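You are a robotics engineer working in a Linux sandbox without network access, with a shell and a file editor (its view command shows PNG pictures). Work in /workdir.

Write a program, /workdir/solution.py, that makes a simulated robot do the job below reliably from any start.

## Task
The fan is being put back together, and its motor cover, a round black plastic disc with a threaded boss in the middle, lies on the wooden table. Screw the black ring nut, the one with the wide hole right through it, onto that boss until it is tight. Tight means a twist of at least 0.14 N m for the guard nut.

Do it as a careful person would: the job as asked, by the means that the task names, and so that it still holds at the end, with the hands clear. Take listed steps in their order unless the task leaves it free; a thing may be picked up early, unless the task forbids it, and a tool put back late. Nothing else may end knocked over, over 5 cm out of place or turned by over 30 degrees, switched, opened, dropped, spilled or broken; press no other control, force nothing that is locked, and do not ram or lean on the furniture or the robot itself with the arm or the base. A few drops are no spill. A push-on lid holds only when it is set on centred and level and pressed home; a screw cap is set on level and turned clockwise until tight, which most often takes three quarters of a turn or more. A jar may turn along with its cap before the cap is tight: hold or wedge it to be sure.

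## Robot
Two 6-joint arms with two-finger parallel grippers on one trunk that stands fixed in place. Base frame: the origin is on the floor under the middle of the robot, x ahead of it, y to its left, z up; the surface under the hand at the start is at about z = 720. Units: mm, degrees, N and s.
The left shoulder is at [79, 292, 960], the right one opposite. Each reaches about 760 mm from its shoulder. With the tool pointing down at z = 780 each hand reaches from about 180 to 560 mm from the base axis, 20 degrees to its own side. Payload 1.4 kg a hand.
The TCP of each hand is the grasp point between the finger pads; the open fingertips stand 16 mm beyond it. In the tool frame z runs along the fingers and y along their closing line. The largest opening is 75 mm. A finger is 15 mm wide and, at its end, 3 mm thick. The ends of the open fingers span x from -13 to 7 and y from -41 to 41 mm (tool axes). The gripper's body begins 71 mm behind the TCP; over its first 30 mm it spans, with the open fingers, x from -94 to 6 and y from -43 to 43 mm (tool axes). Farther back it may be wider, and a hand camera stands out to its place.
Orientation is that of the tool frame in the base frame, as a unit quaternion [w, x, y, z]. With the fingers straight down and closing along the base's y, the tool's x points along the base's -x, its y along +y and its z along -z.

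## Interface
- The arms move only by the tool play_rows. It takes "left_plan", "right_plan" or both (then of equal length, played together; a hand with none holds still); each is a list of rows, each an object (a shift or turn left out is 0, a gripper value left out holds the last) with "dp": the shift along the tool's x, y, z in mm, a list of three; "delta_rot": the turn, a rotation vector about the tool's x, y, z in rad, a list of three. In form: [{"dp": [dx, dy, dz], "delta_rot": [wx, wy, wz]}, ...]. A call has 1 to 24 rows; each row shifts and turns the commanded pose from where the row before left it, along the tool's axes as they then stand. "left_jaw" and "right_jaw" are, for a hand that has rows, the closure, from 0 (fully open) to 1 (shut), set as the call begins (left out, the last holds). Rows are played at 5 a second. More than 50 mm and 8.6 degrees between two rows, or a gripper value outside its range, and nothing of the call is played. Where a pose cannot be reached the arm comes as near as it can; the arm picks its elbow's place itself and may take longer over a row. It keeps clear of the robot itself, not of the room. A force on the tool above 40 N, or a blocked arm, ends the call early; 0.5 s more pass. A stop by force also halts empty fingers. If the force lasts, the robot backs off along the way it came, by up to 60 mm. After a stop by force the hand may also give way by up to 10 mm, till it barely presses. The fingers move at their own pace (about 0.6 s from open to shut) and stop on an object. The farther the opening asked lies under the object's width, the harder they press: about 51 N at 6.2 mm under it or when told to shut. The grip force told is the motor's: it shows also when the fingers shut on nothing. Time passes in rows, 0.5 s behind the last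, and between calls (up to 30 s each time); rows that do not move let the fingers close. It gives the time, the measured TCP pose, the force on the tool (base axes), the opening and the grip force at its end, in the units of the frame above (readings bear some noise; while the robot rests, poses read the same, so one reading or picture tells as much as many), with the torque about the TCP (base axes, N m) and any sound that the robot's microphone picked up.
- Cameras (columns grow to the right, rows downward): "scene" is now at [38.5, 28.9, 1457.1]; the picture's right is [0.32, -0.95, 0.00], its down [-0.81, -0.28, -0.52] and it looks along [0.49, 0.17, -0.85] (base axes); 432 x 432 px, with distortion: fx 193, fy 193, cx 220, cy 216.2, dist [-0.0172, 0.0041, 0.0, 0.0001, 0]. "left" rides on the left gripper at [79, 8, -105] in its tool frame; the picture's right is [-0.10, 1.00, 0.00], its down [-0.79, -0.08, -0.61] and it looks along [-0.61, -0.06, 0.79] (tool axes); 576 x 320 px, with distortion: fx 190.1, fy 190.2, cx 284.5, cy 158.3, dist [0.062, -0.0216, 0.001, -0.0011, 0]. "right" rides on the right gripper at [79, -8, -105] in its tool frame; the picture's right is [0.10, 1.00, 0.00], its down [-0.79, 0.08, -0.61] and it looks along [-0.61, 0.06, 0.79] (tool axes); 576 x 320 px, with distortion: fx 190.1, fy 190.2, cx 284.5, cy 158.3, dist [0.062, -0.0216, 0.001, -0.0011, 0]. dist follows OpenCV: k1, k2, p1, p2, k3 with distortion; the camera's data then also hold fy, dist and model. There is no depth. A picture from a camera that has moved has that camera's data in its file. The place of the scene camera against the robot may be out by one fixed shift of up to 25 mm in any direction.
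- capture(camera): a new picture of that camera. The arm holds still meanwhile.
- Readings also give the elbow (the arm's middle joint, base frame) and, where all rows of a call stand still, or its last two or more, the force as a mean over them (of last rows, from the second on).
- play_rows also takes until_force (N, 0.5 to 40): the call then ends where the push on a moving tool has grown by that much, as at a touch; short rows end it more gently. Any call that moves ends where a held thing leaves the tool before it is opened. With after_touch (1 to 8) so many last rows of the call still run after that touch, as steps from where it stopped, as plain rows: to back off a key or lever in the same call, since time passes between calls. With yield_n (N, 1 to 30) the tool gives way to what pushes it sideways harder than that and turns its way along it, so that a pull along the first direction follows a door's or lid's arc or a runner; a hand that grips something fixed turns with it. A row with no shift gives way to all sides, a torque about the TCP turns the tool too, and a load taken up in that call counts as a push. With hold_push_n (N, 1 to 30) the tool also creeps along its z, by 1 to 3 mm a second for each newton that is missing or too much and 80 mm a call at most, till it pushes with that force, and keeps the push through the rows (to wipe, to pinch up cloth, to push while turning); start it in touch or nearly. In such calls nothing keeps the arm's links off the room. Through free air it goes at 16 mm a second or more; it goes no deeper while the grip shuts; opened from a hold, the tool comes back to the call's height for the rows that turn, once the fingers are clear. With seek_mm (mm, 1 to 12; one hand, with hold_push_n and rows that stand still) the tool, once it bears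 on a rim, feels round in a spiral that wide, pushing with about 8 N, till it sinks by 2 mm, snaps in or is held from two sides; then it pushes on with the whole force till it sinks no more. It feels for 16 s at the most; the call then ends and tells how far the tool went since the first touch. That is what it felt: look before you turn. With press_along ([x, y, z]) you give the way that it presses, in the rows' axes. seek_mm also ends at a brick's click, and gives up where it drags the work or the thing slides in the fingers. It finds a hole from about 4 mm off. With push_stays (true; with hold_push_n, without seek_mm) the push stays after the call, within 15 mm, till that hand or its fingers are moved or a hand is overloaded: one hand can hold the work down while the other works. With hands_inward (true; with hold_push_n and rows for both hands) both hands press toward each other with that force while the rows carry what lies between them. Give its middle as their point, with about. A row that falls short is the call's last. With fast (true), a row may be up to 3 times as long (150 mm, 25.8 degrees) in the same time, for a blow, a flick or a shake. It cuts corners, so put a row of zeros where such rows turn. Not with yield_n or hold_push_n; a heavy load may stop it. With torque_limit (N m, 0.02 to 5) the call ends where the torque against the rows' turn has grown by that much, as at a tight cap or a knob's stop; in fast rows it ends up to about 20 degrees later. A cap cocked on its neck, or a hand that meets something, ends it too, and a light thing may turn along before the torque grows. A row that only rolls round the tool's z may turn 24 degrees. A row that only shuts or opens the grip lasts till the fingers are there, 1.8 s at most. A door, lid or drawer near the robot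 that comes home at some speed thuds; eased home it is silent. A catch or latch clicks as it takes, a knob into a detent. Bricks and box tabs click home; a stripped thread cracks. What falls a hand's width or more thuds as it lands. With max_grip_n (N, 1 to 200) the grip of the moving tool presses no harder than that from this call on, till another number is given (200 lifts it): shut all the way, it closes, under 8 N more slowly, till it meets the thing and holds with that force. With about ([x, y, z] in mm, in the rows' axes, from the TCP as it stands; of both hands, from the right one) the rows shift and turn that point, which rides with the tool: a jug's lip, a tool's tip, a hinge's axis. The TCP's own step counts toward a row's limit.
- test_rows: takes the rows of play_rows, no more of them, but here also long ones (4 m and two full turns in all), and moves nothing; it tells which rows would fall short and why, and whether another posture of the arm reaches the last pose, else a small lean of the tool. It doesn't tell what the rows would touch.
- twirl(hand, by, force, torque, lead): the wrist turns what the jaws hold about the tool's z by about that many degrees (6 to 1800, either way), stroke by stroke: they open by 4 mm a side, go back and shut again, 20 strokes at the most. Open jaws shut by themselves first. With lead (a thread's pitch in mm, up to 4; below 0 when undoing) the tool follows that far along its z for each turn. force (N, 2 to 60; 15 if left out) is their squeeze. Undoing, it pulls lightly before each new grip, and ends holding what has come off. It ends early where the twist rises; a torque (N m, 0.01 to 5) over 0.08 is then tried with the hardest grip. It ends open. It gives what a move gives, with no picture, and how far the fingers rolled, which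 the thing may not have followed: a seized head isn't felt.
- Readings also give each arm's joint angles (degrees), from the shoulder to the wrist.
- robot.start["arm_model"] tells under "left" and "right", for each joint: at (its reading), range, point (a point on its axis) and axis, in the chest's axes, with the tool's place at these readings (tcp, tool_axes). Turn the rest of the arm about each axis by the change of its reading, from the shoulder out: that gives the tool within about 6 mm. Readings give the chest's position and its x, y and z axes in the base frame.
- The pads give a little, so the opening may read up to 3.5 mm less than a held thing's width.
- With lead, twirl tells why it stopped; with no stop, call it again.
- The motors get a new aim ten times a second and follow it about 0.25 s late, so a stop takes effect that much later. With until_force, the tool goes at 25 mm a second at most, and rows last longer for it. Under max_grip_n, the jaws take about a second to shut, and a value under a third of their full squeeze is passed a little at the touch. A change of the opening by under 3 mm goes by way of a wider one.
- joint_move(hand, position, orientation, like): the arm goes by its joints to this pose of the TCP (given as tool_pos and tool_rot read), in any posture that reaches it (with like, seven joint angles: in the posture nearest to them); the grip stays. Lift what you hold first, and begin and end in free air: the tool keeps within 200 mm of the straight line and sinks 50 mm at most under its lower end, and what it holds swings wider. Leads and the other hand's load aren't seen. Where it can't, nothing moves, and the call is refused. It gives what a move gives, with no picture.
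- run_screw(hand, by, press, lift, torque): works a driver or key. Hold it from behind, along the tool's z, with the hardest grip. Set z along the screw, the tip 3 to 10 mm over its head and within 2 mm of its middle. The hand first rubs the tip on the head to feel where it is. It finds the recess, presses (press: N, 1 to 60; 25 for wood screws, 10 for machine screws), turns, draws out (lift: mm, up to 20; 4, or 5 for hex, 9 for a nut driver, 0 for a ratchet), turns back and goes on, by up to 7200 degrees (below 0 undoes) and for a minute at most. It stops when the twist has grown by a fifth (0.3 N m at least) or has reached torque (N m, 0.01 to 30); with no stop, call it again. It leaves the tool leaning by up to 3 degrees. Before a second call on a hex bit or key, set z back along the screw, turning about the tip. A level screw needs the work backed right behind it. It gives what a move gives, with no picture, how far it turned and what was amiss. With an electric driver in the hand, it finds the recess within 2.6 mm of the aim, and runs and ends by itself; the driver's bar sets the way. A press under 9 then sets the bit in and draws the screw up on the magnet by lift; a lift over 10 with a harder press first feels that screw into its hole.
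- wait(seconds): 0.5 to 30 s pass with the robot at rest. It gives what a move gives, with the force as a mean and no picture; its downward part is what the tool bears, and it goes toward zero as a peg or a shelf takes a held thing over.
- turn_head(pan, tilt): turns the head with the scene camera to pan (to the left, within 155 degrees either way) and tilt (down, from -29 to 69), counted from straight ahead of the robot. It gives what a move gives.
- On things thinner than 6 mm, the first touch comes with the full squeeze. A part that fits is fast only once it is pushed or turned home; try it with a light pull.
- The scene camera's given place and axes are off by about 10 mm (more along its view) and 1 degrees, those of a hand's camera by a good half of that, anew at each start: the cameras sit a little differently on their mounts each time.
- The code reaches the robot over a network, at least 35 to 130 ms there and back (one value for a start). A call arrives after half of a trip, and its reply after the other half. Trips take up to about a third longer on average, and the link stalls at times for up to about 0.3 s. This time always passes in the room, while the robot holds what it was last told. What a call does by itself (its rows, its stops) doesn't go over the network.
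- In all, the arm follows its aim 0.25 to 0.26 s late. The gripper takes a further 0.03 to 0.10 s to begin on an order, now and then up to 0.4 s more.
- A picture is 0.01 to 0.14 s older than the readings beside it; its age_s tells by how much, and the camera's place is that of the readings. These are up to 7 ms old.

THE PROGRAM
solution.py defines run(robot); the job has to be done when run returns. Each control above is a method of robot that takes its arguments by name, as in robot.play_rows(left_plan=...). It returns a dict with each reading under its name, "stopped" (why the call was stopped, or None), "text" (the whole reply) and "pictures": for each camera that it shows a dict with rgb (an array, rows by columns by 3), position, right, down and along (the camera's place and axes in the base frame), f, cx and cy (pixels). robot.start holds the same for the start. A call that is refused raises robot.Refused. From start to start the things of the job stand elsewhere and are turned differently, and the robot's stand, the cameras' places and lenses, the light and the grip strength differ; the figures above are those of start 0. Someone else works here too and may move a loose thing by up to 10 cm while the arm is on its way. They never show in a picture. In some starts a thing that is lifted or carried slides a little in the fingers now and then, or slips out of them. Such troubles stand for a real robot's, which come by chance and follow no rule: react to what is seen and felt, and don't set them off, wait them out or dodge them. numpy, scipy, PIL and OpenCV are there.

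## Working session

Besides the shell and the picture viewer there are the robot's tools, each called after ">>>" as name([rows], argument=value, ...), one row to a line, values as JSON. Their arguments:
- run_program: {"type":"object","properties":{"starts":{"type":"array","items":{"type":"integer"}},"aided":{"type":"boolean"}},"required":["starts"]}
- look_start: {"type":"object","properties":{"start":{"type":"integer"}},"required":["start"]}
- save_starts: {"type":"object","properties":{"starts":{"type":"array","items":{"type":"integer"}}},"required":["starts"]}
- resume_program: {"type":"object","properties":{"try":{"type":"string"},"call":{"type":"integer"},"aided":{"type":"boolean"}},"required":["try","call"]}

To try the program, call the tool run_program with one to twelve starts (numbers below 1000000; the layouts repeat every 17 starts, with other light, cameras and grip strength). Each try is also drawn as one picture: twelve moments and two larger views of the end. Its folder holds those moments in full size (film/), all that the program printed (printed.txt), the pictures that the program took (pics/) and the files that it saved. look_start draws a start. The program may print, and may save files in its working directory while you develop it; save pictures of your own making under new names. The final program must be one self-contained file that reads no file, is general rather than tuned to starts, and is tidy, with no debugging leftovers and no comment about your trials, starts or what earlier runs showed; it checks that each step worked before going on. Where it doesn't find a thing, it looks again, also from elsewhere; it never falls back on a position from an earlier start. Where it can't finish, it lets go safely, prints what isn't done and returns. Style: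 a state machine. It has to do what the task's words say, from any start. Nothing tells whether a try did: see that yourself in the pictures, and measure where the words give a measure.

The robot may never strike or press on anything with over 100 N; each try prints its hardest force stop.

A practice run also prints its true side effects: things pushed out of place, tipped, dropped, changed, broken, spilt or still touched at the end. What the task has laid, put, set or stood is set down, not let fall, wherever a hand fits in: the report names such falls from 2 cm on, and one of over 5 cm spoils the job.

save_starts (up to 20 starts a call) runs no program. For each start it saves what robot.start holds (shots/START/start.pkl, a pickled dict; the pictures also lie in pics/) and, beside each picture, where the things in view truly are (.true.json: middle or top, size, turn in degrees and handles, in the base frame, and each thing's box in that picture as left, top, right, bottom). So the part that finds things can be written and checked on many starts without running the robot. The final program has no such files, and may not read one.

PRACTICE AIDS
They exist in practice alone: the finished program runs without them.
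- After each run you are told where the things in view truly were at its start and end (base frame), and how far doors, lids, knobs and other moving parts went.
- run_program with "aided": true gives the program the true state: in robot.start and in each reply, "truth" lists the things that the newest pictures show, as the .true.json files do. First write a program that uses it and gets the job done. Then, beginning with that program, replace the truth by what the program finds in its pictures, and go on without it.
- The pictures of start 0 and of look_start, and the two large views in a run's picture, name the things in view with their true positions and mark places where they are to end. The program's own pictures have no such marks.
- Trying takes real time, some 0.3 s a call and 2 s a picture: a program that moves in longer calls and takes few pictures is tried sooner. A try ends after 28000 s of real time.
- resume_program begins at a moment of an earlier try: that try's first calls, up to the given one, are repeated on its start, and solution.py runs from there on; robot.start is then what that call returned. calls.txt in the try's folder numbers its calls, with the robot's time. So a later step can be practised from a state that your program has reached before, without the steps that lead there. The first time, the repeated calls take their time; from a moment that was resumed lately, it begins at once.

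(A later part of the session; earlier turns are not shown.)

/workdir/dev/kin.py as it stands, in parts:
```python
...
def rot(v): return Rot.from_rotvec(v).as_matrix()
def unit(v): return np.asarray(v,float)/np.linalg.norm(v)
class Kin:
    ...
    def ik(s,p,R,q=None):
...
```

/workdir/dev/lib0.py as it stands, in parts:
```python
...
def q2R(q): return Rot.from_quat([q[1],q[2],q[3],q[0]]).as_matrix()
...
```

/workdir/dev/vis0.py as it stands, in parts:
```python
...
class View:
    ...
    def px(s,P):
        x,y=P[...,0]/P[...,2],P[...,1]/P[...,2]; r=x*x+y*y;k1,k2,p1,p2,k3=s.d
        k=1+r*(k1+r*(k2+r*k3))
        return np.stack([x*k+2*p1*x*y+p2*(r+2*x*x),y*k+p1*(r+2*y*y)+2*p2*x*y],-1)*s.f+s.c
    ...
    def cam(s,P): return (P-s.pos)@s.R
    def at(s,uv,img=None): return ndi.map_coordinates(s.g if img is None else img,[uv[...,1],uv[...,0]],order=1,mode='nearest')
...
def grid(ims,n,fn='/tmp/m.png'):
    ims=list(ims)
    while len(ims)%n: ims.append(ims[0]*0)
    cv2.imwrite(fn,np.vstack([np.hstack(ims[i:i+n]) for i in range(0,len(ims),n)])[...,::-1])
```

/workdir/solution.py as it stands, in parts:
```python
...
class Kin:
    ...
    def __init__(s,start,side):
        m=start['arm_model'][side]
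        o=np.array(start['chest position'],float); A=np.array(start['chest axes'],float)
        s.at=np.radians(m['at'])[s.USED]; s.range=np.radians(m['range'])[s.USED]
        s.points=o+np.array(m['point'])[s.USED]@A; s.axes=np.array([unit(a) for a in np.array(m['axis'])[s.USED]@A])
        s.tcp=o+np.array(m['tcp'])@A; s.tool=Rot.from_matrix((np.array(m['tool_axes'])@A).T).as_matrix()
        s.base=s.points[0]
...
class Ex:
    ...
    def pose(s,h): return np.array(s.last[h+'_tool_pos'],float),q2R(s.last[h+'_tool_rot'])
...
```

View /tmp/m.png

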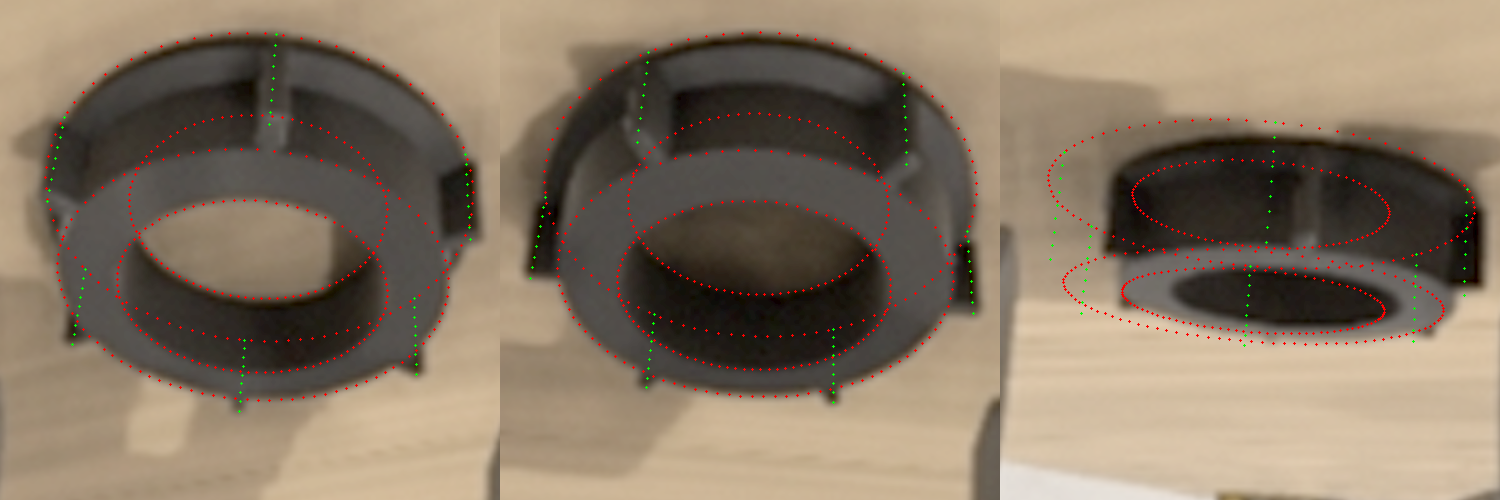

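```bash
cd /workdir/dev; cat > f3.py <<'EOF'
from vis0 import *
from lib0 import q2R
ims=[]
for s in range(20):
    d=pickle.load(open(f'../shots/{s}/start.pkl','rb'))
    for h in ('left','right'):
        v=View(d['pictures'][h]); p=np.array(d[h+'_tool_pos']);R=q2R(d[h+'_tool_rot'])
        if s<6: print(s,h,R.T@(v.pos-p),R.T@v.R[:,2],R.T@v.R[:,0],v.f,v.c,v.d,d[h+'_width'],v.rgb.shape)
        if (s,h) in[(2,'right'),(7,'left'),(8,'right'),(9,'right')]:
            S=3;im=cv2.resize(v.rgb[110:320,110:460],None,fx=S,fy=S,interpolation=cv2.INTER_CUBIC); im=(255*(im/255.)**.7).astype(np.uint8)
            for sg in(-1,1):
                for P in [(6,37.5,16),(-4,37.5,16),(6,40.5,16),(6,37.5,-55),(6,60,-55),(-64,37.5,-45),(-30,37.5,-22)]:
                    u=(v.px(v.cam(p+R@(np.array(P)*[1,sg,1])))-110+.5)*S-.5; cv2.circle(im,(int(u[0]),int(u[1])),2,(255,0,0),-1)
            ims.append(im)
grid(ims,2)
EOF
python3 f3.py
```

```text
0 left [  79.39    8.27 -105.33] [-0.61 -0.06  0.79] [-0.1  1.   0. ] [190.1 190.2] [284.5 158.3] [ 0.06 -0.02  0.   -0.    0.  ] 74.9 (320, 576, 3)
0 right [  78.99   -7.56 -104.52] [-0.61  0.06  0.79] [ 0.1  1.  -0. ] [190.1 190.2] [284.5 158.3] [ 0.06 -0.02  0.   -0.    0.  ] 74.9 (320, 576, 3)
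1 left [  79.76    7.81 -105.33] [-0.61 -0.06  0.79] [-0.1  1.  -0. ] [190.1 190.2] [284.5 158.3] [ 0.06 -0.02  0.   -0.    0.  ] 75.1 (320, 576, 3)
1 right [  79.22   -7.82 -104.19] [-0.61  0.06  0.79] [ 0.1  1.  -0. ] [190.1 190.2] [284.5 158.3] [ 0.06 -0.02  0.   -0.    0.  ] 74.8 (320, 576, 3)
2 left [  79.07    7.48 -105.47] [-0.61 -0.06  0.79] [-0.1  1.   0. ] [190.1 190.2] [284.5 158.3] [ 0.06 -0.02  0.   -0.    0.  ] 75.4 (320, 576, 3)
2 right [  79.44   -7.75 -104.11] [-0.61  0.06  0.79] [0.1 1.  0. ] [190.1 190.2] [284.5 158.3] [ 0.06 -0.02  0.   -0.    0.  ] 75.0 (320, 576, 3)
3 left [  79.08    8.05 -105.46] [-0.61 -0.06  0.79] [-0.1  1.  -0. ] [190.1 190.2] [284.5 158.3] [ 0.06 -0.02  0.   -0.    0.  ] 75.0 (320, 576, 3)
3 right [  77.65   -7.64 -102.39] [-0.61  0.06  0.79] [ 0.1  1.  -0. ] [190.1 190.2] [284.5 158.3] [ 0.06 -0.02  0.   -0.    0.  ] 75.0 (320, 576, 3)
4 left [  79.4     8.19 -105.46] [-0.61 -0.06  0.79] [-0.1  1.  -0. ] [190.1 190.2] [284.5 158.3] [ 0.06 -0.02  0.   -0.    0.  ] 75.1 (320, 576, 3)
4 right [  79.89   -7.63 -104.29] [-0.61  0.06  0.79] [0.1 1.  0. ] [190.1 190.2] [284.5 158.3] [ 0.06 -0.02  0.   -0.    0.  ] 74.8 (320, 576, 3)
5 left [  79.34    7.29 -105.16] [-0.61 -0.06  0.79] [-0.1  1.   0. ] [190.1 190.2] [284.5 158.3] [ 0.06 -0.02  0.   -0.    0.  ] 74.9 (320, 576, 3)
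5 right [  78.96   -8.13 -104.23] [-0.61  0.06  0.79] [ 0.1  1.  -0. ] [190.1 190.2] [284.5 158.3] [ 0.06 -0.02  0.   -0.    0.  ] 74.9 (320, 576, 3)
```

View /tmp/m.png

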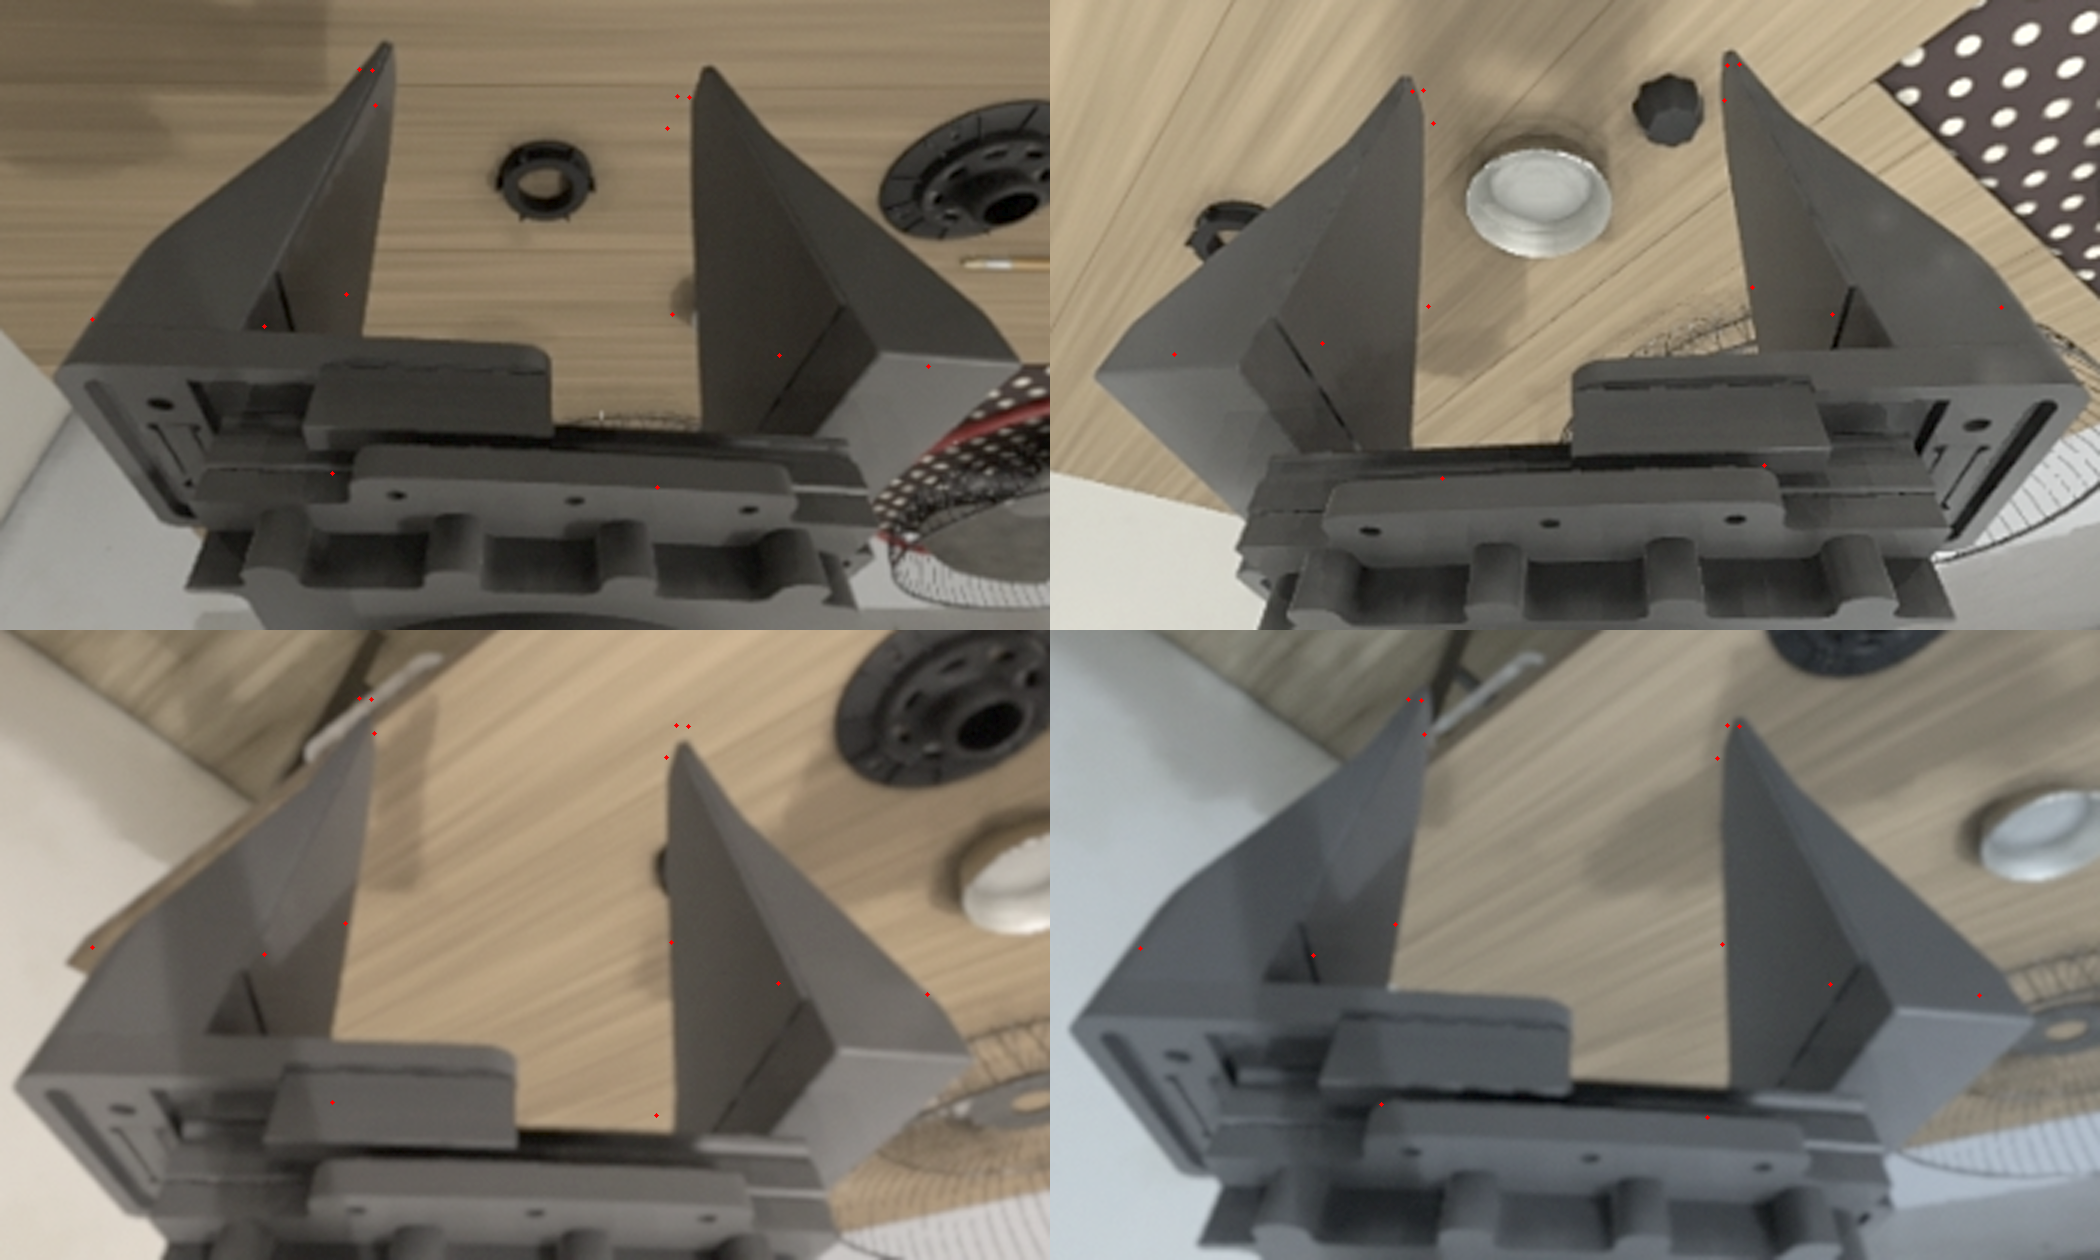

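```bash
cd /workdir/dev; cat > f4.py <<'EOF'
from vis0 import *
from lib0 import q2R
# polyline from inner root over the tip to outer root: x, y offset, z
M0=np.array([(-28,0,-18),(-14,0,0),(-5,0,14),(1,0,16),(6,0.4,16),(6,2.4,16),(6,5,6),(6,8,-6),(6,12,-18),(6,24,-46)],float)
NS=[8,8,3,2,3,4,5,6,12]
def pts(M,w):
    P=[];T=[]
    for sg in(-1,1):
        Q=(M+[0,w/2,0])*[1,sg,1]
        for a,b,n in zip(Q[:-1],Q[1:],NS):
            t=(np.arange(n)+.5)/n
            if np.linalg.norm(b-a)<4: t=.5+(t-.5)*.3
            P.append(a+(b-a)*t[:,None]);T.append(np.tile(unit(b-a)*sg,(n,1)))
    return np.vstack(P),np.vstack(T)
D=[]
for s in range(20):
    d=pickle.load(open(f'../shots/{s}/start.pkl','rb'))
    for h in ('left','right'):
        v=View(d['pictures'][h]); p=np.array(d[h+'_tool_pos']);R=q2R(d[h+'_tool_rot'])
        v.F=v.rgb.astype(np.float32)@np.array([.8,.2,-.5],np.float32); v.L=np.log(np.maximum(cv2.GaussianBlur(v.F,(0,0),.7),0)+8)
        Rc=v.R.T@R; pc=v.cam(p); P,T=pts(M0,75); X=P@Rc.T+pc
        uv=v.px(X);tg=v.px(X+T@Rc.T*.3)-uv;n=np.c_[tg[:,1],-tg[:,0]];n/=np.linalg.norm(n,axis=1)[:,None]
        g=np.stack(np.meshgrid(np.arange(-12,12.1,1),np.arange(-12,12.1,1),np.arange(-12,12.1,2)),-1).reshape(-1,3)
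        U=v.px(X+g[:,None]); sc=np.clip((v.at(U+2*n,v.L)-v.at(U-2*n,v.L))/.4,0,1).mean(1)
        D.append([v,Rc,pc,np.r_[g[sc.argmax()],0,0,0],sc.max(),s,h])
M=M0.copy()
def proj(d,x,P): return d[0].px((P@d[1].T+d[2])@rot(np.radians(x[3:])).T+x[:3])
def setM(m):
    M=M0.copy();M[:,1]+=m[:10];M[4:6,2]+=m[10];M[4:,0]+=m[11];return M
m=np.zeros(12)
for rng in(3,2,1.5,1.5,1.5,1.5):
    P,T=pts(M,75);obs=[]
    for d in D:
        v=d[0];uv=proj(d,d[3],P);tg=proj(d,d[3],P+T*.3)-uv;n=np.c_[tg[:,1],-tg[:,0]];n/=np.linalg.norm(n,axis=1)[:,None]
        s=np.arange(-rng-2,rng+2.01,.1); dd=ndi.gaussian_filter1d(v.at(uv[:,None]+n[:,None]*s[:,None],v.F),6,order=1,axis=1)[:,20:-20]
        obs.append((n,uv+n*s[20:-20][dd.argmax(1)][:,None],dd.max(1)>.8))
    def res(X):
        P,T=pts(setM(X[:12]),75);o=[]
        for d,(n,e,ok),x in zip(D,obs,X[12:].reshape(-1,6)):
            r=((proj(d,x,P)-e)*n).sum(1)*ok/.4; o+=[np.sign(r)*np.sqrt(np.log1p(r*r)),x/[3.5,3.5,3.5,.4,.4,.4]]
        return np.concatenate(o+[X[:12]*np.r_[[.5]*10,5,5]])
    N=len(P)+6; sp=np.zeros((N*len(D)+12,12+6*len(D)));sp[:,:12]=1
    for i in range(len(D)): sp[i*N:i*N+N,12+6*i:18+6*i]=1
    X=opt.least_squares(res,np.r_[m,np.concatenate([d[3] for d in D])],jac_sparsity=sp,max_nfev=15,x_scale='jac').x
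    m=X[:12];M=setM(m)
    for d,x in zip(D,X[12:].reshape(-1,6)): d[3]=x
print(M)
P,T=pts(M,75)
for d,(n,e,ok) in list(zip(D,obs))[:24]:
    r=((proj(d,d[3],P)-e)*n).sum(1); print(d[5],d[6],round(d[4],2),d[3],(ok&(abs(r)<.6)).mean().round(2),np.median(abs(r)).round(2))
A=np.array([d[3] for d in D]);print(A[::2].mean(0),A[1::2].mean(0),A.std(0))
EOF
time python3 f4.py
python3 -c "
from kin import *
from lib0 import *
L=pickle.load(open('../runs/003_start0/log.pkl','rb'))
k=Kin(L[0][1],'right')
for t,o,c in L[2:-5]:
    if 'time_s' in o:
        q=np.radians(o['right_joint angles'])[k.USED]; p=np.array(o['right_tool_pos']);R=q2R(o['right_tool_rot'])
        qm=k.ik(p,R,q); print(np.degrees(qm-k.ik(*c['right'],q)),np.degrees(qm),end=' ')
    else: print(R.T@(o['pictures']['right']['position']-p))
"
```

```text
[[-28.    -0.22 -18.  ]
 [-14.    -0.81   0.  ]
 [ -5.    -0.13  14.  ]
 [  1.    -0.08  16.  ]
 [  7.19   0.05  15.46]
 [  7.19   2.46  15.46]
 [  7.19   4.33   6.  ]
 [  7.19   6.18  -6.  ]
 [  7.19  10.05 -18.  ]
 [  7.19  21.92 -46.  ]]
0 left 0.94 [ 4.07 -0.19 -5.84 -0.42  0.17  0.59] 0.92 0.1
0 right 0.89 [ 2.42  6.37  1.48  0.18 -0.15 -0.03] 0.82 0.1
1 left 0.91 [ -2.22   0.82 -15.64   1.03   0.23  -0.26] 0.94 0.11
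1 right 0.99 [-6.85  2.7   0.59 -0.12 -0.26 -0.28] 0.94 0.1
2 left 1.0 [7.62 3.96 6.49 0.42 0.39 0.21] 1.0 0.1
2 right 1.0 [ 5.13 -5.04 -1.01  0.52  0.13 -0.49] 1.0 0.11
3 left 0.95 [-0.93  0.18  5.72 -0.76  0.53  0.32] 0.92 0.1
3 right 0.96 [ 3.01  2.62 15.9  -0.42 -0.4   0.5 ] 0.88 0.15
4 left 0.94 [ 2.22  0.56 -6.79 -0.11 -0.18 -0.16] 0.91 0.1
4 right 0.95 [-4.54 -6.41  8.38  0.65 -0.75 -0.66] 0.81 0.11
5 left 0.89 [ 4.12  6.69  7.3  -0.86  0.42  0.4 ] 0.83 0.1
5 right 0.85 [-6.05 -0.41  8.33  0.29 -0.25 -0.13] 0.76 0.1
6 left 0.69 [-0.52 -2.07 -2.91  0.44  0.55  0.25] 0.64 0.28
6 right 0.72 [ 5.51 -6.26  0.22  0.05  0.18 -0.43] 0.47 0.39
7 left 0.96 [-2.58 -3.35 -2.77 -0.26  0.24  0.42] 0.96 0.15
7 right 0.84 [ 2.56 -5.24  3.41 -0.31 -0.31  0.12] 0.75 0.2
8 left 0.79 [-0.35  4.5  -1.77 -0.38  0.08  0.28] 0.76 0.2
8 right 0.88 [ 2.    4.4  -0.06 -0.07 -0.77 -0.15] 0.76 0.15
9 left 0.96 [-8.19  4.31 -2.76  0.31  0.35  0.01] 0.85 0.19
9 right 0.9 [ 1.84 -1.81 -0.33 -0.03 -0.28  0.17] 0.68 0.19
10 left 0.96 [ 1.46  2.58  0.35 -0.08  0.18 -0.19] 0.84 0.1
10 right 0.96 [ 2.22  0.77 -5.33  0.22 -0.22  0.55] 0.78 0.1
11 left 0.85 [ -4.17   4.69 -15.72  -0.46  -0.22   0.16] 0.83 0.19
11 right 0.94 [ 2.04  1.07 11.41 -0.13 -0.37 -0.6 ] 0.71 0.12
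[-0.24  1.17 -4.37 -0.04  0.09  0.1 ] [ 0.73 -1.03  2.42  0.11 -0.25 -0.1 ] [4.19 3.7  8.43 0.39 0.32 0.36]
[-0.01 -0.58 -0.17  0.46 -0.12  0.35] [48.14 28.7  94.34 42.66 89.88  0.35] [  79.51   -7.87 -104.49]
[-0.04 -0.46 -0.41  0.43 -0.18  0.32] [48.11 32.37 98.39 34.79 89.81  0.32] [  79.03   -7.71 -104.65]
[-0.04 -0.3  -0.6   0.46 -0.18  0.32] [ 48.11  35.86 100.5   29.19  89.81   0.32] [  79.23   -7.56 -104.39]
[-0.19 -0.48  0.22 -0.08  0.22 -0.04] [ 48.22  36.49  99.58  34.43  79.57 -48.91] [  79.26   -7.6  -104.43]
[-0.17 -0.68  0.46 -0.33 -0.11  0.34] [ 48.32  38.58  95.56  47.7   76.08 -99.6 ] [  79.2    -7.51 -104.33]
[-0.01  0.87 -0.26  0.22 -0.13 -0.43] [ 48.4   37.84  99.1   34.73  79.22 -49.31] [  79.38   -8.06 -104.43]
[ 0.01  0.64  0.1  -0.15 -0.22 -0.45] [ 48.16  36.81 101.21  28.57  89.77  -0.45] [  79.28   -7.61 -104.35]
[ 0.13 -0.09  0.38 -0.25 -0.41 -0.3 ] [ 48.01  36.88  99.73  34.26 100.22  48.58] [  79.37   -7.59 -104.22]
[ 0.09 -0.64  0.39 -0.11 -0.17 -0.23] [ 47.89  38.63  95.47  47.92 103.62  99.71] [  79.12   -7.64 -104.16]
[-0.19 -0.46 -0.12  0.15  0.19  0.16] [47.96 54.66 67.17 57.75 90.18  0.16] [  79.31   -7.61 -104.46]
[-0.06  0.72 -0.4   0.53  0.16  0.37] [ 48.09  27.4  120.84   2.6   90.16   0.37] [  79.22   -7.79 -104.31]
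[ 0.05  0.48 -0.49  0.62  0.09  0.12] [ 48.2   19.48 149.23 -33.09  90.08   0.12] [  79.69   -7.8  -104.44]
[ 0.12  0.15 -1.56  1.73  0.15  0.23] [ 48.27  19.25 157.86 -41.79  90.14   0.23] [  79.6    -7.77 -104.17]
[-0.25  1.84 -5.15  2.47 -0.5  -0.61] [47.9  64.24 32.1  82.81 89.49 -0.61] [  78.97   -7.82 -104.66]
[ 0.26  1.89 -2.7   1.74 -0.06  0.05] [31.82 45.11 75.24 36.5  96.86 15.14] [  79.27   -7.94 -104.64]
[ 0.38  0.3  -2.02  1.38  0.28  0.58] [30.96 53.5  67.32 34.64 96.79 14.76] [  79.31   -7.55 -104.3 ]
[ 0.43  0.52 -2.43  1.97  0.38  0.63] [30.71 58.89 64.25 32.7  96.77 14.54] [  79.43   -7.8  -104.19]
[ 0.43  0.28 -2.64  1.84  0.49  0.56] [30.71 59.67 64.49 31.1  96.88 14.47] [  79.19   -7.68 -104.42]
[ 0.43  0.51 -2.51  1.39  0.49  0.53] [ 28.94  59.97  64.47  30.87  83.59 -14.48] [  79.63   -7.42 -104.42]
[-0.01  1.4  -1.78  1.21 -0.32 -0.05] [ 32.77  47.04  99.03  -3.86 100.99  13.75] [  79.41   -8.12 -104.43]
[ 0.39  0.07 -1.66  0.87  0.29 -0.04] [30.67 56.59 63.79 34.69 96.68 13.86] [  78.97   -7.52 -104.16]
[ 0.12  1.76 -2.43  1.24  0.57 -0.1 ] [37.53 33.98 90.75 55.84 90.56 37.31] [ 0.1   1.69 -2.33  1.15  0.48 -0.12] [37.52 33.91 90.84 55.75 90.47 37.29] 
real	0m5.922s
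user	0m5.912s
sys	0m0.200s
```

```bash
cd /workdir; cat > dev/core.py <<'EOF'
import cv2
import numpy as np
from scipy import ndimage
from scipy.spatial.transform import Rotation

# The parts, in mm. A solid is a list of rings: inner radius, outer radius, bottom, top.
TABLE_Z = 720.0
NUT_HEIGHT, NUT_HOLE, NUT_BODY, NUT_FLANGE, NUT_RIB = 16.0, 20.6, 29.5, 33.7, 34.5
COVER_RIM, COVER_SEAT, COVER_HEIGHT = 63.0, 12.0, 32.0
NUT_SOLID = [(NUT_HOLE, NUT_FLANGE, 0, 2.5), (NUT_HOLE, NUT_BODY, 0, NUT_HEIGHT)]
COVER_SOLID = [(0, COVER_RIM, 0, 2), (0, 41, 0, COVER_SEAT), (0, 20, 0, COVER_HEIGHT)]

# A finger's outline as its hand's camera sees it: tool x, y outward from the pad, tool z.
FINGER = np.array([(-28, -0.2, -18), (-14, -0.8, 0), (-5, -0.1, 14), (1, -0.1, 16), (7.2, 0, 15.5),
                   (7.2, 2.5, 15.5), (7.2, 4.3, 6), (7.2, 6.2, -6), (7.2, 10, -18), (7.2, 21.9, -46)])
FINGER_SAMPLES = (8, 8, 3, 2, 4, 4, 5, 6, 12)
GRIP_POINT = np.array([0.0, 0.0, 9.5])

UP = np.array([0.0, 0.0, 1.0])


# ---------------------------------------------------------------- geometry

def unit(v):
    v = np.asarray(v, float)
    return v / np.maximum(np.linalg.norm(v, axis=-1, keepdims=True), 1e-9)


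def rot(vector):
    return Rotation.from_rotvec(vector).as_matrix()


def rotvec(matrix):
    return Rotation.from_matrix(matrix).as_rotvec()


def spin(degrees):
    return rot(UP * np.radians(degrees))


def wrap(degrees, period=360.0):
    return (degrees + period / 2) % period - period / 2


def angle_between(a, b):
    return np.degrees(np.arctan2(np.linalg.norm(np.cross(a, b)), a @ b))


def circle(radius, height, angles):
    return np.stack([radius * np.cos(angles), radius * np.sin(angles), height + 0 * angles], -1)


class Pose:
    """A rigid frame: origin p and axes R (as columns)."""

    def __init__(self, p=(0, 0, 0), R=np.eye(3)):
        self.p, self.R = np.array(p, float), np.array(R, float)

    def __matmul__(self, other):
        return Pose(self.p + self.R @ other.p, self.R @ other.R)

    def __call__(self, points):
        return np.asarray(points, float) @ self.R.T + self.p

    def inv(self):
        return Pose(-self.R.T @ self.p, self.R.T)

    def shifted(self, by):
        return Pose(self.p + by, self.R)

    @property
    def axis(self):
        return self.R[:, 2]


def grasp(point, heading, lean):
    """The tool pose with its grip point at point, the fingers leaning out towards heading."""
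    R = spin(heading) @ rot([0, -np.radians(lean), 0]) @ np.diag([-1.0, 1.0, -1.0])
    return Pose(np.asarray(point, float) - R @ GRIP_POINT, R)


def heading_of(tool):
    return np.degrees(np.arctan2(-tool.R[0, 1], tool.R[1, 1]))


# ---------------------------------------------------------------- outlines

def blocked(solid, eye, points, ribs=False):
    """Which sight lines from eye through points meet the solid."""
    way = (points - eye) / (points[:, 2:] - eye[2])
    hit = np.zeros(len(points), bool)
    for inner, outer, bottom, top in solid:
        cut = eye + way * (np.linspace(bottom, top, 9)[:, None, None] - eye[2])
        radius = np.hypot(cut[..., 0], cut[..., 1])
        hit |= ((radius >= inner) & (radius <= outer)).any(0)
        if ribs:
            off_rib = np.abs(wrap(np.degrees(np.arctan2(cut[..., 1], cut[..., 0])), 60))
            hit |= ((radius >= outer) & (radius <= NUT_RIB + 1) & (off_rib < 6)).any(0)
    return hit


def ring_outline(solid, edges, eye, ribs=False, count=72):
    """Points and tangents of those circular edges that stand against the background."""
    angles = np.linspace(0, 2 * np.pi, count, endpoint=False)
    points, tangents = [], []
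    for radius, height, side in edges:
        free = ~blocked(solid, eye, circle(radius + 0.1 * side, height, angles), ribs)
        free &= ~blocked(solid, eye, circle(radius + 3 * side, height, angles), ribs)
        points.append(circle(radius, height, angles[free]))
        tangents.append(circle(-side, 0, angles[free] + np.pi / 2))
    return np.vstack(points), np.vstack(tangents)


def cover_outline(eye):
    return ring_outline(COVER_SOLID, [(COVER_RIM, 0, 1), (COVER_RIM, 2, 1)], eye, count=120)


def nut_outline(eye, ribs=False):
    edges = [(NUT_FLANGE, 0, 1), (NUT_FLANGE, 2.5, 1), (NUT_BODY, NUT_HEIGHT, 1),
             (NUT_HOLE, 0, -1), (NUT_HOLE, NUT_HEIGHT, -1)]
    return ring_outline(NUT_SOLID, edges, eye, ribs)


def ribbed_nut_outline(eye):
    return nut_outline(eye, ribs=True)


def finger_outline(width):
    points, tangents = [], []
    for side in (-1, 1):
        corners = (FINGER + [0, width / 2, 0]) * [1, side, 1]
        for a, b, count in zip(corners[:-1], corners[1:], FINGER_SAMPLES):
            spread = 0.3 if np.linalg.norm(b - a) < 4 else 1.0
            share = 0.5 + spread * ((np.arange(count) + 0.5) / count - 0.5)
            points.append(a + (b - a) * share[:, None])
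            tangents.append(np.tile(unit(b - a) * side, (count, 1)))
    return np.vstack(points), np.vstack(tangents)


# ---------------------------------------------------------------- pictures

def lattice(*spans):
    """All points of a box grid; each span is (half extent, step)."""
    axes = [np.arange(-(half // step), half // step + 1) * step for half, step in spans]
    return np.stack(np.meshgrid(*axes, indexing="ij"), -1).reshape(-1, len(spans)).astype(float)


class View:
    """One picture with its camera, in which dark outlines are searched and fitted."""

    def __init__(self, picture, mount=Pose()):
        axes = np.array([picture["right"], picture["down"], picture["along"]], float).T
        self.camera = Pose(picture["position"], rot(rotvec(axes))) @ mount
        self.focal = np.array([picture["f"], picture.get("fy", picture["f"])], float)
        self.centre = np.array([picture["cx"], picture["cy"]], float)
        self.lens = np.array(picture.get("dist", np.zeros(5)), float)
        self.rgb = np.asarray(picture["rgb"])
        # Bright and brown is high, dark and grey is low, so that shadowed wood stays apart from black.
        self.tone = self.rgb.astype(np.float32) @ np.array([0.8, 0.2, -0.5], np.float32)
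        self.log_tone = np.log(np.maximum(cv2.GaussianBlur(self.tone, (0, 0), 0.7), 0) + 8)
        self.usable = np.zeros(self.tone.shape, np.uint8)
        self.usable[3:-3, 3:-3] = 1

    def project(self, points):
        local = self.camera.inv()(points)
        depth = np.maximum(local[..., 2], 1.0)
        x, y = local[..., 0] / depth, local[..., 1] / depth
        r2 = np.minimum(x * x + y * y, 3.6)
        k1, k2, p1, p2, k3 = self.lens
        gain = 1 + r2 * (k1 + r2 * (k2 + r2 * k3)) + 2 * np.clip(p1 * y + p2 * x, -0.1, 0.1)
        return np.stack([x * gain + p2 * r2, y * gain + p1 * r2], -1) * self.focal + self.centre

    @staticmethod
    def sample(image, pixels, order=1):
        return ndimage.map_coordinates(image, [pixels[..., 1], pixels[..., 0]], order=order, mode="nearest")

    def sees(self, pixels):
        return self.sample(self.usable, pixels, 0) > 0

    def hide(self, points, margin=3):
        """Leave the convex hull of these points out of every search."""
        hull = cv2.convexHull(np.clip(self.project(points), -3000, 3000).round().astype(np.int32))
        cv2.fillPoly(self.usable, [hull], 0)
        cv2.polylines(self.usable, [hull], True, 0, 2 * margin)

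    def hide_fingers(self, tool, width):
        root = np.array([(-60, 0, -45), (7, 27, -57), (7, 0, -70)])
        for side in (-1, 1):
            for part in (FINGER[1:-1], np.vstack([FINGER[[0, 1, -2, -1]], root])):
                self.hide(tool((part + [0, width / 2, 0]) * [1, side, 1]))
        self.hide(tool([(7, y, z) for y in (-62, 0, 62) for z in (-51, -110)]))

    def edge_normals(self, points, tangents):
        pixels = self.project(points)
        along = unit(self.project(points + 0.3 * tangents) - pixels)
        return pixels, np.stack([along[:, 1], -along[:, 0]], -1)

    def search(self, outline, pose, shifts, gap=2.0, contrast=0.5):
        """The shift of pose at which the outline best parts dark from light."""
        points, tangents = outline(pose.inv()(self.camera.p))
        points, tangents = pose(points[::2]), tangents[::2] @ pose.R.T
        normals = self.edge_normals(points, tangents)[1] * gap
        pixels = self.project(points + shifts[:, None])
        step = self.sample(self.log_tone, pixels + normals) - self.sample(self.log_tone, pixels - normals)
        score = np.where(self.sees(pixels), np.tanh(np.maximum(step, 0) / contrast), 0.3).sum(1)
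        return pose.shifted(shifts[score.argmax()])

    def find_edges(self, pixels, normals, reach):
        """The offset of the best dark-to-light step along each normal, and whether it is distinct."""
        offsets = np.arange(-reach - 2.5, reach + 2.55, 0.1)
        profile = self.sample(self.tone, pixels[:, None] + normals[:, None] * offsets[:, None])
        slope = ndimage.gaussian_filter1d(profile, 7, order=1, axis=1)
        best = slope[:, 25:-25].argmax(1) + 25
        rows = np.arange(len(pixels))
        ratio = (profile[rows, best + 20] + 8) / (np.maximum(profile[rows, best - 20], 0) + 8)
        return offsets[best], (ratio > 1.15) & (np.abs(offsets[best]) < reach - 0.05)

    def fit(self, outline, pose, slack_mm=10.0, slack_deg=(4.0, 4.0, 0.01), reaches=(4, 3, 2, 2)):
        """Pull the outline on to the picture's edges.

        Returns the pose, the share of the visible outline that met an edge, and the share visible.
        """
        stiffness = 1 / np.r_[[slack_mm] * 3, np.radians(slack_deg)] ** 2
        nudges = np.diag([0.05] * 3 + [0.0005] * 3)
        change, support, visible = np.zeros(6), 0.0, 0.0

        def moved(by):
            return pose @ Pose(by[:3], rot(by[3:]))

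        for reach in reaches:
            now = moved(change)
            points, tangents = outline(now.inv()(self.camera.p))
            pixels, normals = self.edge_normals(now(points), tangents @ now.R.T)
            seen = self.sees(pixels)
            if seen.sum() < 12:
                return pose, 0.0, 0.0
            offsets, distinct = self.find_edges(pixels, normals, reach)
            edges = pixels + normals * offsets[:, None]

            def misfit(by):
                return ((self.project(moved(by)(points)) - edges) * normals).sum(1)

            for scale in (reach / 2, reach / 4, reach / 6):
                miss = misfit(change)
                slopes = np.stack([(misfit(change + n) - miss) / n.sum() for n in nudges], 1)
                weighted = slopes.T * (seen & distinct) / (scale ** 2 + miss ** 2) * scale ** 2 / 0.5 ** 2
                change -= np.linalg.solve(weighted @ slopes + np.diag(stiffness),
                                          weighted @ miss + stiffness * change)
            support = (distinct & (np.abs(misfit(change)) < 0.8))[seen].mean()
            visible = seen.mean()
        return moved(change), support, visible

    def turn_to_ribs(self, nut):
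        """The nut's pose turned about its axis so that its x points at a rib."""
        eye = nut.inv()(self.camera.p)
        angles = np.radians(np.arange(360.0))
        total, count = np.zeros(60), np.zeros(60)
        for radius, height in ((32, 15), (33.5, 15), (33, 11)):
            points = circle(radius, height, angles)
            pixels = self.project(nut(points))
            use = self.sees(pixels) & ~blocked(NUT_SOLID, eye, points)
            if use.any():
                tone = self.sample(self.log_tone, pixels)
                total += (use * (tone - tone[use].mean())).reshape(6, 60).sum(0)
                count += use.reshape(6, 60).sum(0)
        tone = ndimage.gaussian_filter1d(total / (count + 1), 1.5, mode="wrap")
        return nut @ Pose(R=spin(wrap(tone.argmin(), 60)))

    def rough_shifts(self, pose, span):
        """Trial shifts across and along the line of sight to pose."""
        sight = unit(pose.p - self.camera.p)
        across = unit(np.cross(sight, self.camera.R[:, 1]))
        step = max(1.5, 2 * np.linalg.norm(pose.p - self.camera.p) / self.focal[0])
        grid = lattice((span, step), (span, step), (min(span, 20), 4 * step))
        return grid @ np.array([across, np.cross(sight, across), sight])

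    def measure_nut(self, guess, span, slack_deg=4.0):
        slack = (slack_deg, slack_deg, 0.01)
        nut = self.search(nut_outline, guess, self.rough_shifts(guess, span))
        nut = self.turn_to_ribs(self.fit(nut_outline, nut, slack_deg=slack)[0])
        return self.fit(ribbed_nut_outline, nut, slack_deg=slack, reaches=(2, 2))

    def measure_cover(self, guess, span):
        return self.fit(cover_outline, self.search(cover_outline, guess, self.rough_shifts(guess, span)))

    def measure_mount(self, tool, width):
        """How the camera really sits against its given place, from where it sees the fingers."""
        fingers = finger_outline(width)
        shifts = lattice((14, 1.4), (14, 1.4), (27, 3)) @ self.camera.R.T
        seen = self.search(lambda eye: fingers, tool, shifts, contrast=0.3)
        seen, support, _ = self.fit(lambda eye: fingers, seen, slack_deg=(0.4, 0.4, 0.4))
        return self.camera.inv() @ tool @ seen.inv() @ self.camera, support


# ---------------------------------------------------------------- arms

class Chain:
    """An arm's kinematics, from the model that the robot gives."""

    def __init__(self, start, side):
        model = start["arm_model"][side]
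        chest = Pose(start["chest position"], np.array(start["chest axes"], float).T)
        self.used = [i for i, (low, high) in enumerate(model["range"]) if high > low]
        self.home = np.radians(model["at"])[self.used]
        self.limits = np.radians(model["range"])[self.used]
        self.limits[2, 0] = np.radians(28)  # Keeps the elbow short of stretched.
        self.points = chest(np.array(model["point"])[self.used])
        self.axes = unit(np.array(model["axis"])[self.used] @ chest.R.T)
        self.tool = chest @ Pose(model["tcp"], rot(rotvec(np.array(model["tool_axes"], float).T)))

    def forward(self, angles):
        link, points, axes = Pose(), [], []
        for point, axis, turn in zip(self.points, self.axes, rot(self.axes * (angles - self.home)[:, None])):
            points.append(link(point))
            axes.append(link.R @ axis)
            link = link @ Pose(point - turn @ point, turn)
        tool = link @ self.tool
        return tool, np.vstack([np.cross(axes, tool.p - np.array(points)).T, np.array(axes).T])

    def solve(self, target):
        angles, weights = self.home.copy(), np.array([1, 1, 1, 200, 200, 200.0])
        for _ in range(30):
            tool, jacobian = self.forward(angles)
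            miss = np.r_[target.p - tool.p, rotvec(target.R @ tool.R.T)] * weights
            if np.linalg.norm(miss) < 0.05:
                return angles
            jacobian *= weights[:, None]
            step = np.linalg.solve(jacobian.T @ jacobian + 25 * np.eye(len(angles)), jacobian.T @ miss)
            angles += step * min(1, 0.5 / np.abs(step).max())
            angles[2] = max(angles[2], 0.7 * self.limits[2, 0])
        return None

    def margin(self, target):
        """Degrees left to the nearest joint limit at this pose; negative if it is out of reach."""
        angles = self.solve(target)
        if angles is None:
            return -90.0
        return np.degrees(min((angles - self.limits[:, 0]).min(), (self.limits[:, 1] - angles).min()))

    def bearing(self, point):
        return np.degrees(np.arctan2(*(point[:2] - self.points[0, :2])[::-1]))

    def distance(self, point):
        return np.linalg.norm(point[:2] - self.points[0, :2])
EOF
cat > dev/exp.py <<'EOF'

import pickle
np.set_printoptions(precision=2, suppress=True, linewidth=190)
def ypr(P): return np.degrees(P.axis[:2]), round(float(np.degrees(np.arctan2(P.R[1,0],P.R[0,0]))),1)
class Ex:
    def __init__(s,robot,h='right'):
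        s.r=robot; s.last=robot.start; s.log=[]; s.truth={}; s.h=h; s.mount=Pose()
        s.aim=s.tool(); s.note(robot.start,'start')
    def tool(s):
        q=s.last[s.h+'_tool_rot']; return Pose(s.last[s.h+'_tool_pos'],Rotation.from_quat([q[1],q[2],q[3],q[0]]).as_matrix())
    def note(s,o,tag):
        for t in o.get('truth',[]) or []: s.truth[t['name']]=t
        if 'right_tool_pos' in o: s.last=o
        s.log.append((tag,dict(o),(s.aim.p,s.aim.R))); return o
    def show(s,tag=''):
        T=s.tool(); o=s.last; h=s.h
        extra=[l for l in o['text'].split('\n') if not l.startswith(('time','left_','right_','chest','head',h+' joints allow'))]
        print(tag,o['time_s'],T(GRIP_POINT),'hd %.1f'%heading_of(T),'e',T.p-s.aim.p,np.degrees(rotvec(T.R@s.aim.R.T)).round(1),'F',o[h+'_force'],'T',o[h+'_torque'],'w',o[h+'_width'],o[h+'_grip_force'],o['stopped'] or '',extra or '')
    def rows(s,path):
        rows=[]
        for P in path:
            d=s.aim.inv()@P; rows.append({'dp':d.p.tolist(),'delta_rot':rotvec(d.R).tolist()}); s.aim=P
        return rows
    def play(s,path,tag,jaw=None,**kw):
        rows=s.rows(path)
        if jaw is not None: kw[s.h+'_jaw']=jaw
        for i in range(0,len(rows),24):
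            o=s.note(s.r.play_rows(**{s.h+'_plan':rows[i:i+24]},**kw),tag)
            if o['stopped']: break
        if tag: s.show(tag)
        return o
    def go(s,T,step=40,rstep=8,still=1,tag='go',**kw):
        A=s.aim; rv=rotvec(A.R.T@T.R)
        n=max(1,int(np.ceil(max(np.linalg.norm(T.p-A.p)/step,np.degrees(np.linalg.norm(rv))/rstep))))
        return s.play([Pose(A.p+(T.p-A.p)*i/n,A.R@rot(rv*i/n)) for i in range(1,n+1)]+[T]*still,tag,**kw)
    def by(s,T,**kw):
        M=s.tool(); return s.go(Pose(s.aim.p+T.p-M.p,T.R@M.R.T@s.aim.R),**kw)
    def settle(s,T,n=3,tol=.7,**kw):
        for i in range(n):
            s.by(T,tag='',**kw); e=s.tool().p-T.p; print('  settle',e,np.degrees(rotvec(s.tool().R@T.R.T)).round(1),end='')
            if np.linalg.norm(e)<tol: break
        print(); s.show('settled')
    def cap(s,tag='cap',hide=True):
        v=View(s.note(s.r.capture(camera=s.h),tag)['pictures'][s.h],s.mount)
        if hide: v.hide_fingers(s.tool(),s.last[s.h+'_width'])
        return v
    def tr(s,tag=''):
        print('   TRUE',tag,*[(s.truth[n]['centre'],s.truth[n]['yaw'],s.truth[n]['tilt']) for n in('guard nut','motor cover')],{k:v for k,v in s.truth['guard nut'].items() if k not in('name','centre','size','yaw','tilt','foot_top_z','box')} or '')
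    def save(s): pickle.dump(s.log,open('log.pkl','wb'))
EOF
cat dev/core.py dev/exp.py > solution.py; cat > dev/e1.py <<'EOF'
def run(robot):
    l=Ex(robot,'left'); l.go(grasp([300,330,950],0,0))
    e=Ex(robot); k=Chain(robot.start,'right')
    try:
        nut=Pose(np.r_[e.truth['guard nut']['centre'][:2],720]); cover=Pose(np.r_[e.truth['motor cover']['centre'][:2],720])
        b=k.bearing(nut.p); lean=22
        e.go(grasp(nut.p+[0,0,110],b,lean),still=2)
        e.mount,sup=e.cap('mount',False).measure_mount(e.tool(),75); print('mount',e.mount.p,np.degrees(rotvec(e.mount.R)),sup)
        nut,sup,vis=e.cap('nut').measure_nut(nut,30); print('nut',nut.p,ypr(nut),sup,vis)
        hd=np.round((b-ypr(nut)[1])/60)*60
        for h in (50,28):
            e.settle(nut@grasp([0,0,h],hd,lean),step=15)
            nut,sup,vis=e.cap('nut').measure_nut(nut,10); print('nut',nut.p,ypr(nut),sup,vis)
        e.settle(nut@grasp([0,0,10],hd,lean),step=5)
        n2,sup,vis=e.cap('nut').measure_nut(nut,10); print('nut',n2.p,ypr(n2),sup,vis); e.tr()
        e.go(e.aim,jaw=1.0,still=6,max_grip_n=30,tag='shut')
        n2,sup,vis=e.cap('held').measure_nut(n2,10); print('nut',n2.p,ypr(n2),sup,vis); e.tr()
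        held=e.tool().inv()@n2; print('held',held.p,held.axis)
        e.go(e.aim.shifted([0,0,70]),step=15)
        n2,sup,vis=e.cap('held').measure_nut(e.tool()@held,6); e.tr()
        held=e.tool().inv()@n2; print('held',held.p,held.axis,sup,vis)
        b=k.bearing(cover.p)+60
        e.go(grasp(cover.p+[0,0,100],b,lean))
        def look(span):
            v=e.cap('cover'); a=np.linspace(0,6.28,24)
            v.hide((e.tool()@held)(np.vstack([circle(35,0,a),circle(35,16,a)])))
            c,sup,vis=v.measure_cover(cover,span); rel=c.inv()@e.tool()@held
            print('cover',c.p,ypr(c),sup,vis,'REL',rel.p,ypr(rel)); e.tr(); return c
        cover=look(30)
        yaw=ypr(cover.inv()@e.tool()@held)[1]
        for h in (55,40):
            e.settle(cover@Pose([0,0,h],spin(yaw))@held.inv(),step=10); cover=look(8)
        for h in (35,32,29,26):
            e.by(cover@Pose([0,0,h],spin(yaw))@held.inv(),step=3); cover=look(8)
        print('STATE',[ (P.p.tolist(),P.R.tolist()) for P in (e.mount,held,cover,e.aim)])
    finally: e.save()
EOF
cat dev/e1.py >> solution.py
```

```text
(no output)
```

>>> run_program(starts=[0], aided=true)

```text
start 0: the program ran to its end; ended at 35 s after 38 calls; force stops 0; side effects: guard nut is still touched; picture: runs/004_start0/film.png
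truly, at the start (base frame, mm): motor cover middle [328.0, -1.0, 736.0], turned -25.0 degrees; spinner nut middle [445.0, 262.0, 733.0], turned -45.0 degrees; steel parts dish middle [502.0, 177.0, 733.0], turned -45.0 degrees; grease brush middle [307.0, 307.0, 724.0], turned -45.0 degrees; guard nut middle [530.0, -35.0, 728.0], turned -45.0 degrees; small oil cup middle [262.0, 403.0, 734.0], turned -45.0 degrees; right table drawer middle [608.0, -166.0, 611.0], slid to 0.0 (shut 0.0, open 300.0); rim ring clip middle [325.0, 515.0, 727.0], turned to 80.0 degrees (shut 0.0, open 80.0)
truly, at the end (base frame, mm): motor cover middle [328.0, -1.0, 736.0], turned -25.0 degrees; guard nut middle [331.0, -3.0, 760.0], turned 47.0 degrees; grease brush middle [307.0, 307.0, 724.0], turned -45.0 degrees; small oil cup middle [262.0, 403.0, 734.0], turned -45.0 degrees; steel parts dish middle [502.0, 177.0, 733.0], turned -45.0 degrees; spinner nut middle [445.0, 262.0, 733.0], turned -45.0 degrees; rim ring clip middle [325.0, 515.0, 727.0], turned to 80.0 degrees (shut 0.0, open 80.0)
truly, parts that move: right table drawer slides from 0 (shut) to 300 (open) mm: 0 at the start, 0 to 0 on the way, 0 at the end; rim ring clip turns from 0 (shut) to 80 (open) degrees: 80 at the start, 80 to 80 on the way, 80 at the end
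328.0, -1.0, 736.0], -25.0, 0) 
go 30.9 [324.36   6.52 770.23] hd 108.0 e [-0.07  0.55  3.5 ] [-0.  -0.2  0.3] F [-1.3, -1.5, 2.4] T [-0.07, 0.03, -0.02] w 59.0 28.9  
cover [326.27   7.4  722.33] (array([-0.07, -2.49]), -0.0) 1.0 0.7894736842105263 REL [-2.12 -0.57 35.86] (array([0.37, 0.36]), 107.7)
   TRUE  ([328.0, -5.0, 766.0], 47.0, 1) ([328.0, -1.0, 736.0], -25.0, 0) 
go 32.2 [325.61   8.17 766.35] hd 107.8 e [-0.85  1.55  3.44] [-0.  -0.1  0.3] F [-1.6, -0.6, 1.9] T [-0.02, 0.0, 0.02] w 59.0 29.3  
cover [325.85   7.18 722.35] (array([-0.04, -2.42]), 0.0) 0.9887640449438202 0.7946428571428571 REL [-0.43  1.17 31.87] (array([ 0.1 , -0.07]), 107.5)
   TRUE  ([329.0, -3.0, 762.0], 47.0, 0) ([328.0, -1.0, 736.0], -25.0, 0) 
go 33.5 [326.44   8.48 764.45] hd 107.8 e [-0.45  2.87  4.45] [ 0.  -0.1  0.2] F [-1.3, -0.4, 2.1] T [0.0, 0.01, -0.03] w 59.0 28.8  
cover [326.16   7.02 722.35] (array([-0.04, -2.46]), 0.0) 1.0 0.8018018018018018 REL [ 0.12  1.58 29.95] (array([-0.06, -0.05]), 107.5)
   TRUE  ([330.0, -3.0, 760.0], 47.0, 0) ([328.0, -1.0, 736.0], -25.0, 0) 
go 34.8 [327.14   8.03 764.07] hd 107.5 e [0.35 3.76 8.07] [ 0.4 -0.1 -0. ] F [0.3, 1.0, 4.8] T [-0.15, 0.11, 0.02] w 59.0 28.8  
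cover [326.46   6.99 722.16] (array([-0.07, -2.45]), -0.0) 1.0 0.8090909090909091 REL [ 0.51  1.22 29.78] (array([ 0.06, -0.38]), 107.2)
   TRUE  ([331.0, -3.0, 760.0], 47.0, 0) ([328.0, -1.0, 736.0], -25.0, 0) 
STATE [([-1.8547898223070547, -6.188233112523108, -1.134599207815711], [[0.9999994653643296, -0.0008342234124867067, 0.000611017473664359], [0.0008312534714724999, 0.9999879180046517, 0.0048448800179292095], [-0.0006150518036955969, -0.0048443695172874545, 0.999988076826548]]), ([5.954565706284029, 0.7271041426589306, 20.083326850623052], [[-0.9269956767562023, -0.005878728465675622, -0.37502594020539093], [-0.005842088594753907, 0.9999821726381094, -0.0012346687075527186], [0.3750265127643135, 0.0010464022138832183, -0.9270134949213228]]), ([326.45695720876216, 6.986437871636451, 722.1557377681427], [[0.9999992259274545, -3.682495492721606e-05, -0.0012436994871600888], [-1.6416803672355285e-05, 0.9990844282655996, -0.04278206315371221], [0.0012441362386108855, 0.042782050454862, 0.999083654297225]]), ([327.8536259624682, 0.43618904934338243, 764.6299587385992], [[0.28024004460375324, -0.9532036713032371, -0.1134384344678363], [-0.8668746664467334, -0.3020575741608045, 0.3965974464932308], [-0.41230308035878976, -0.012805581053451991, -0.9109567426725234]])]
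```

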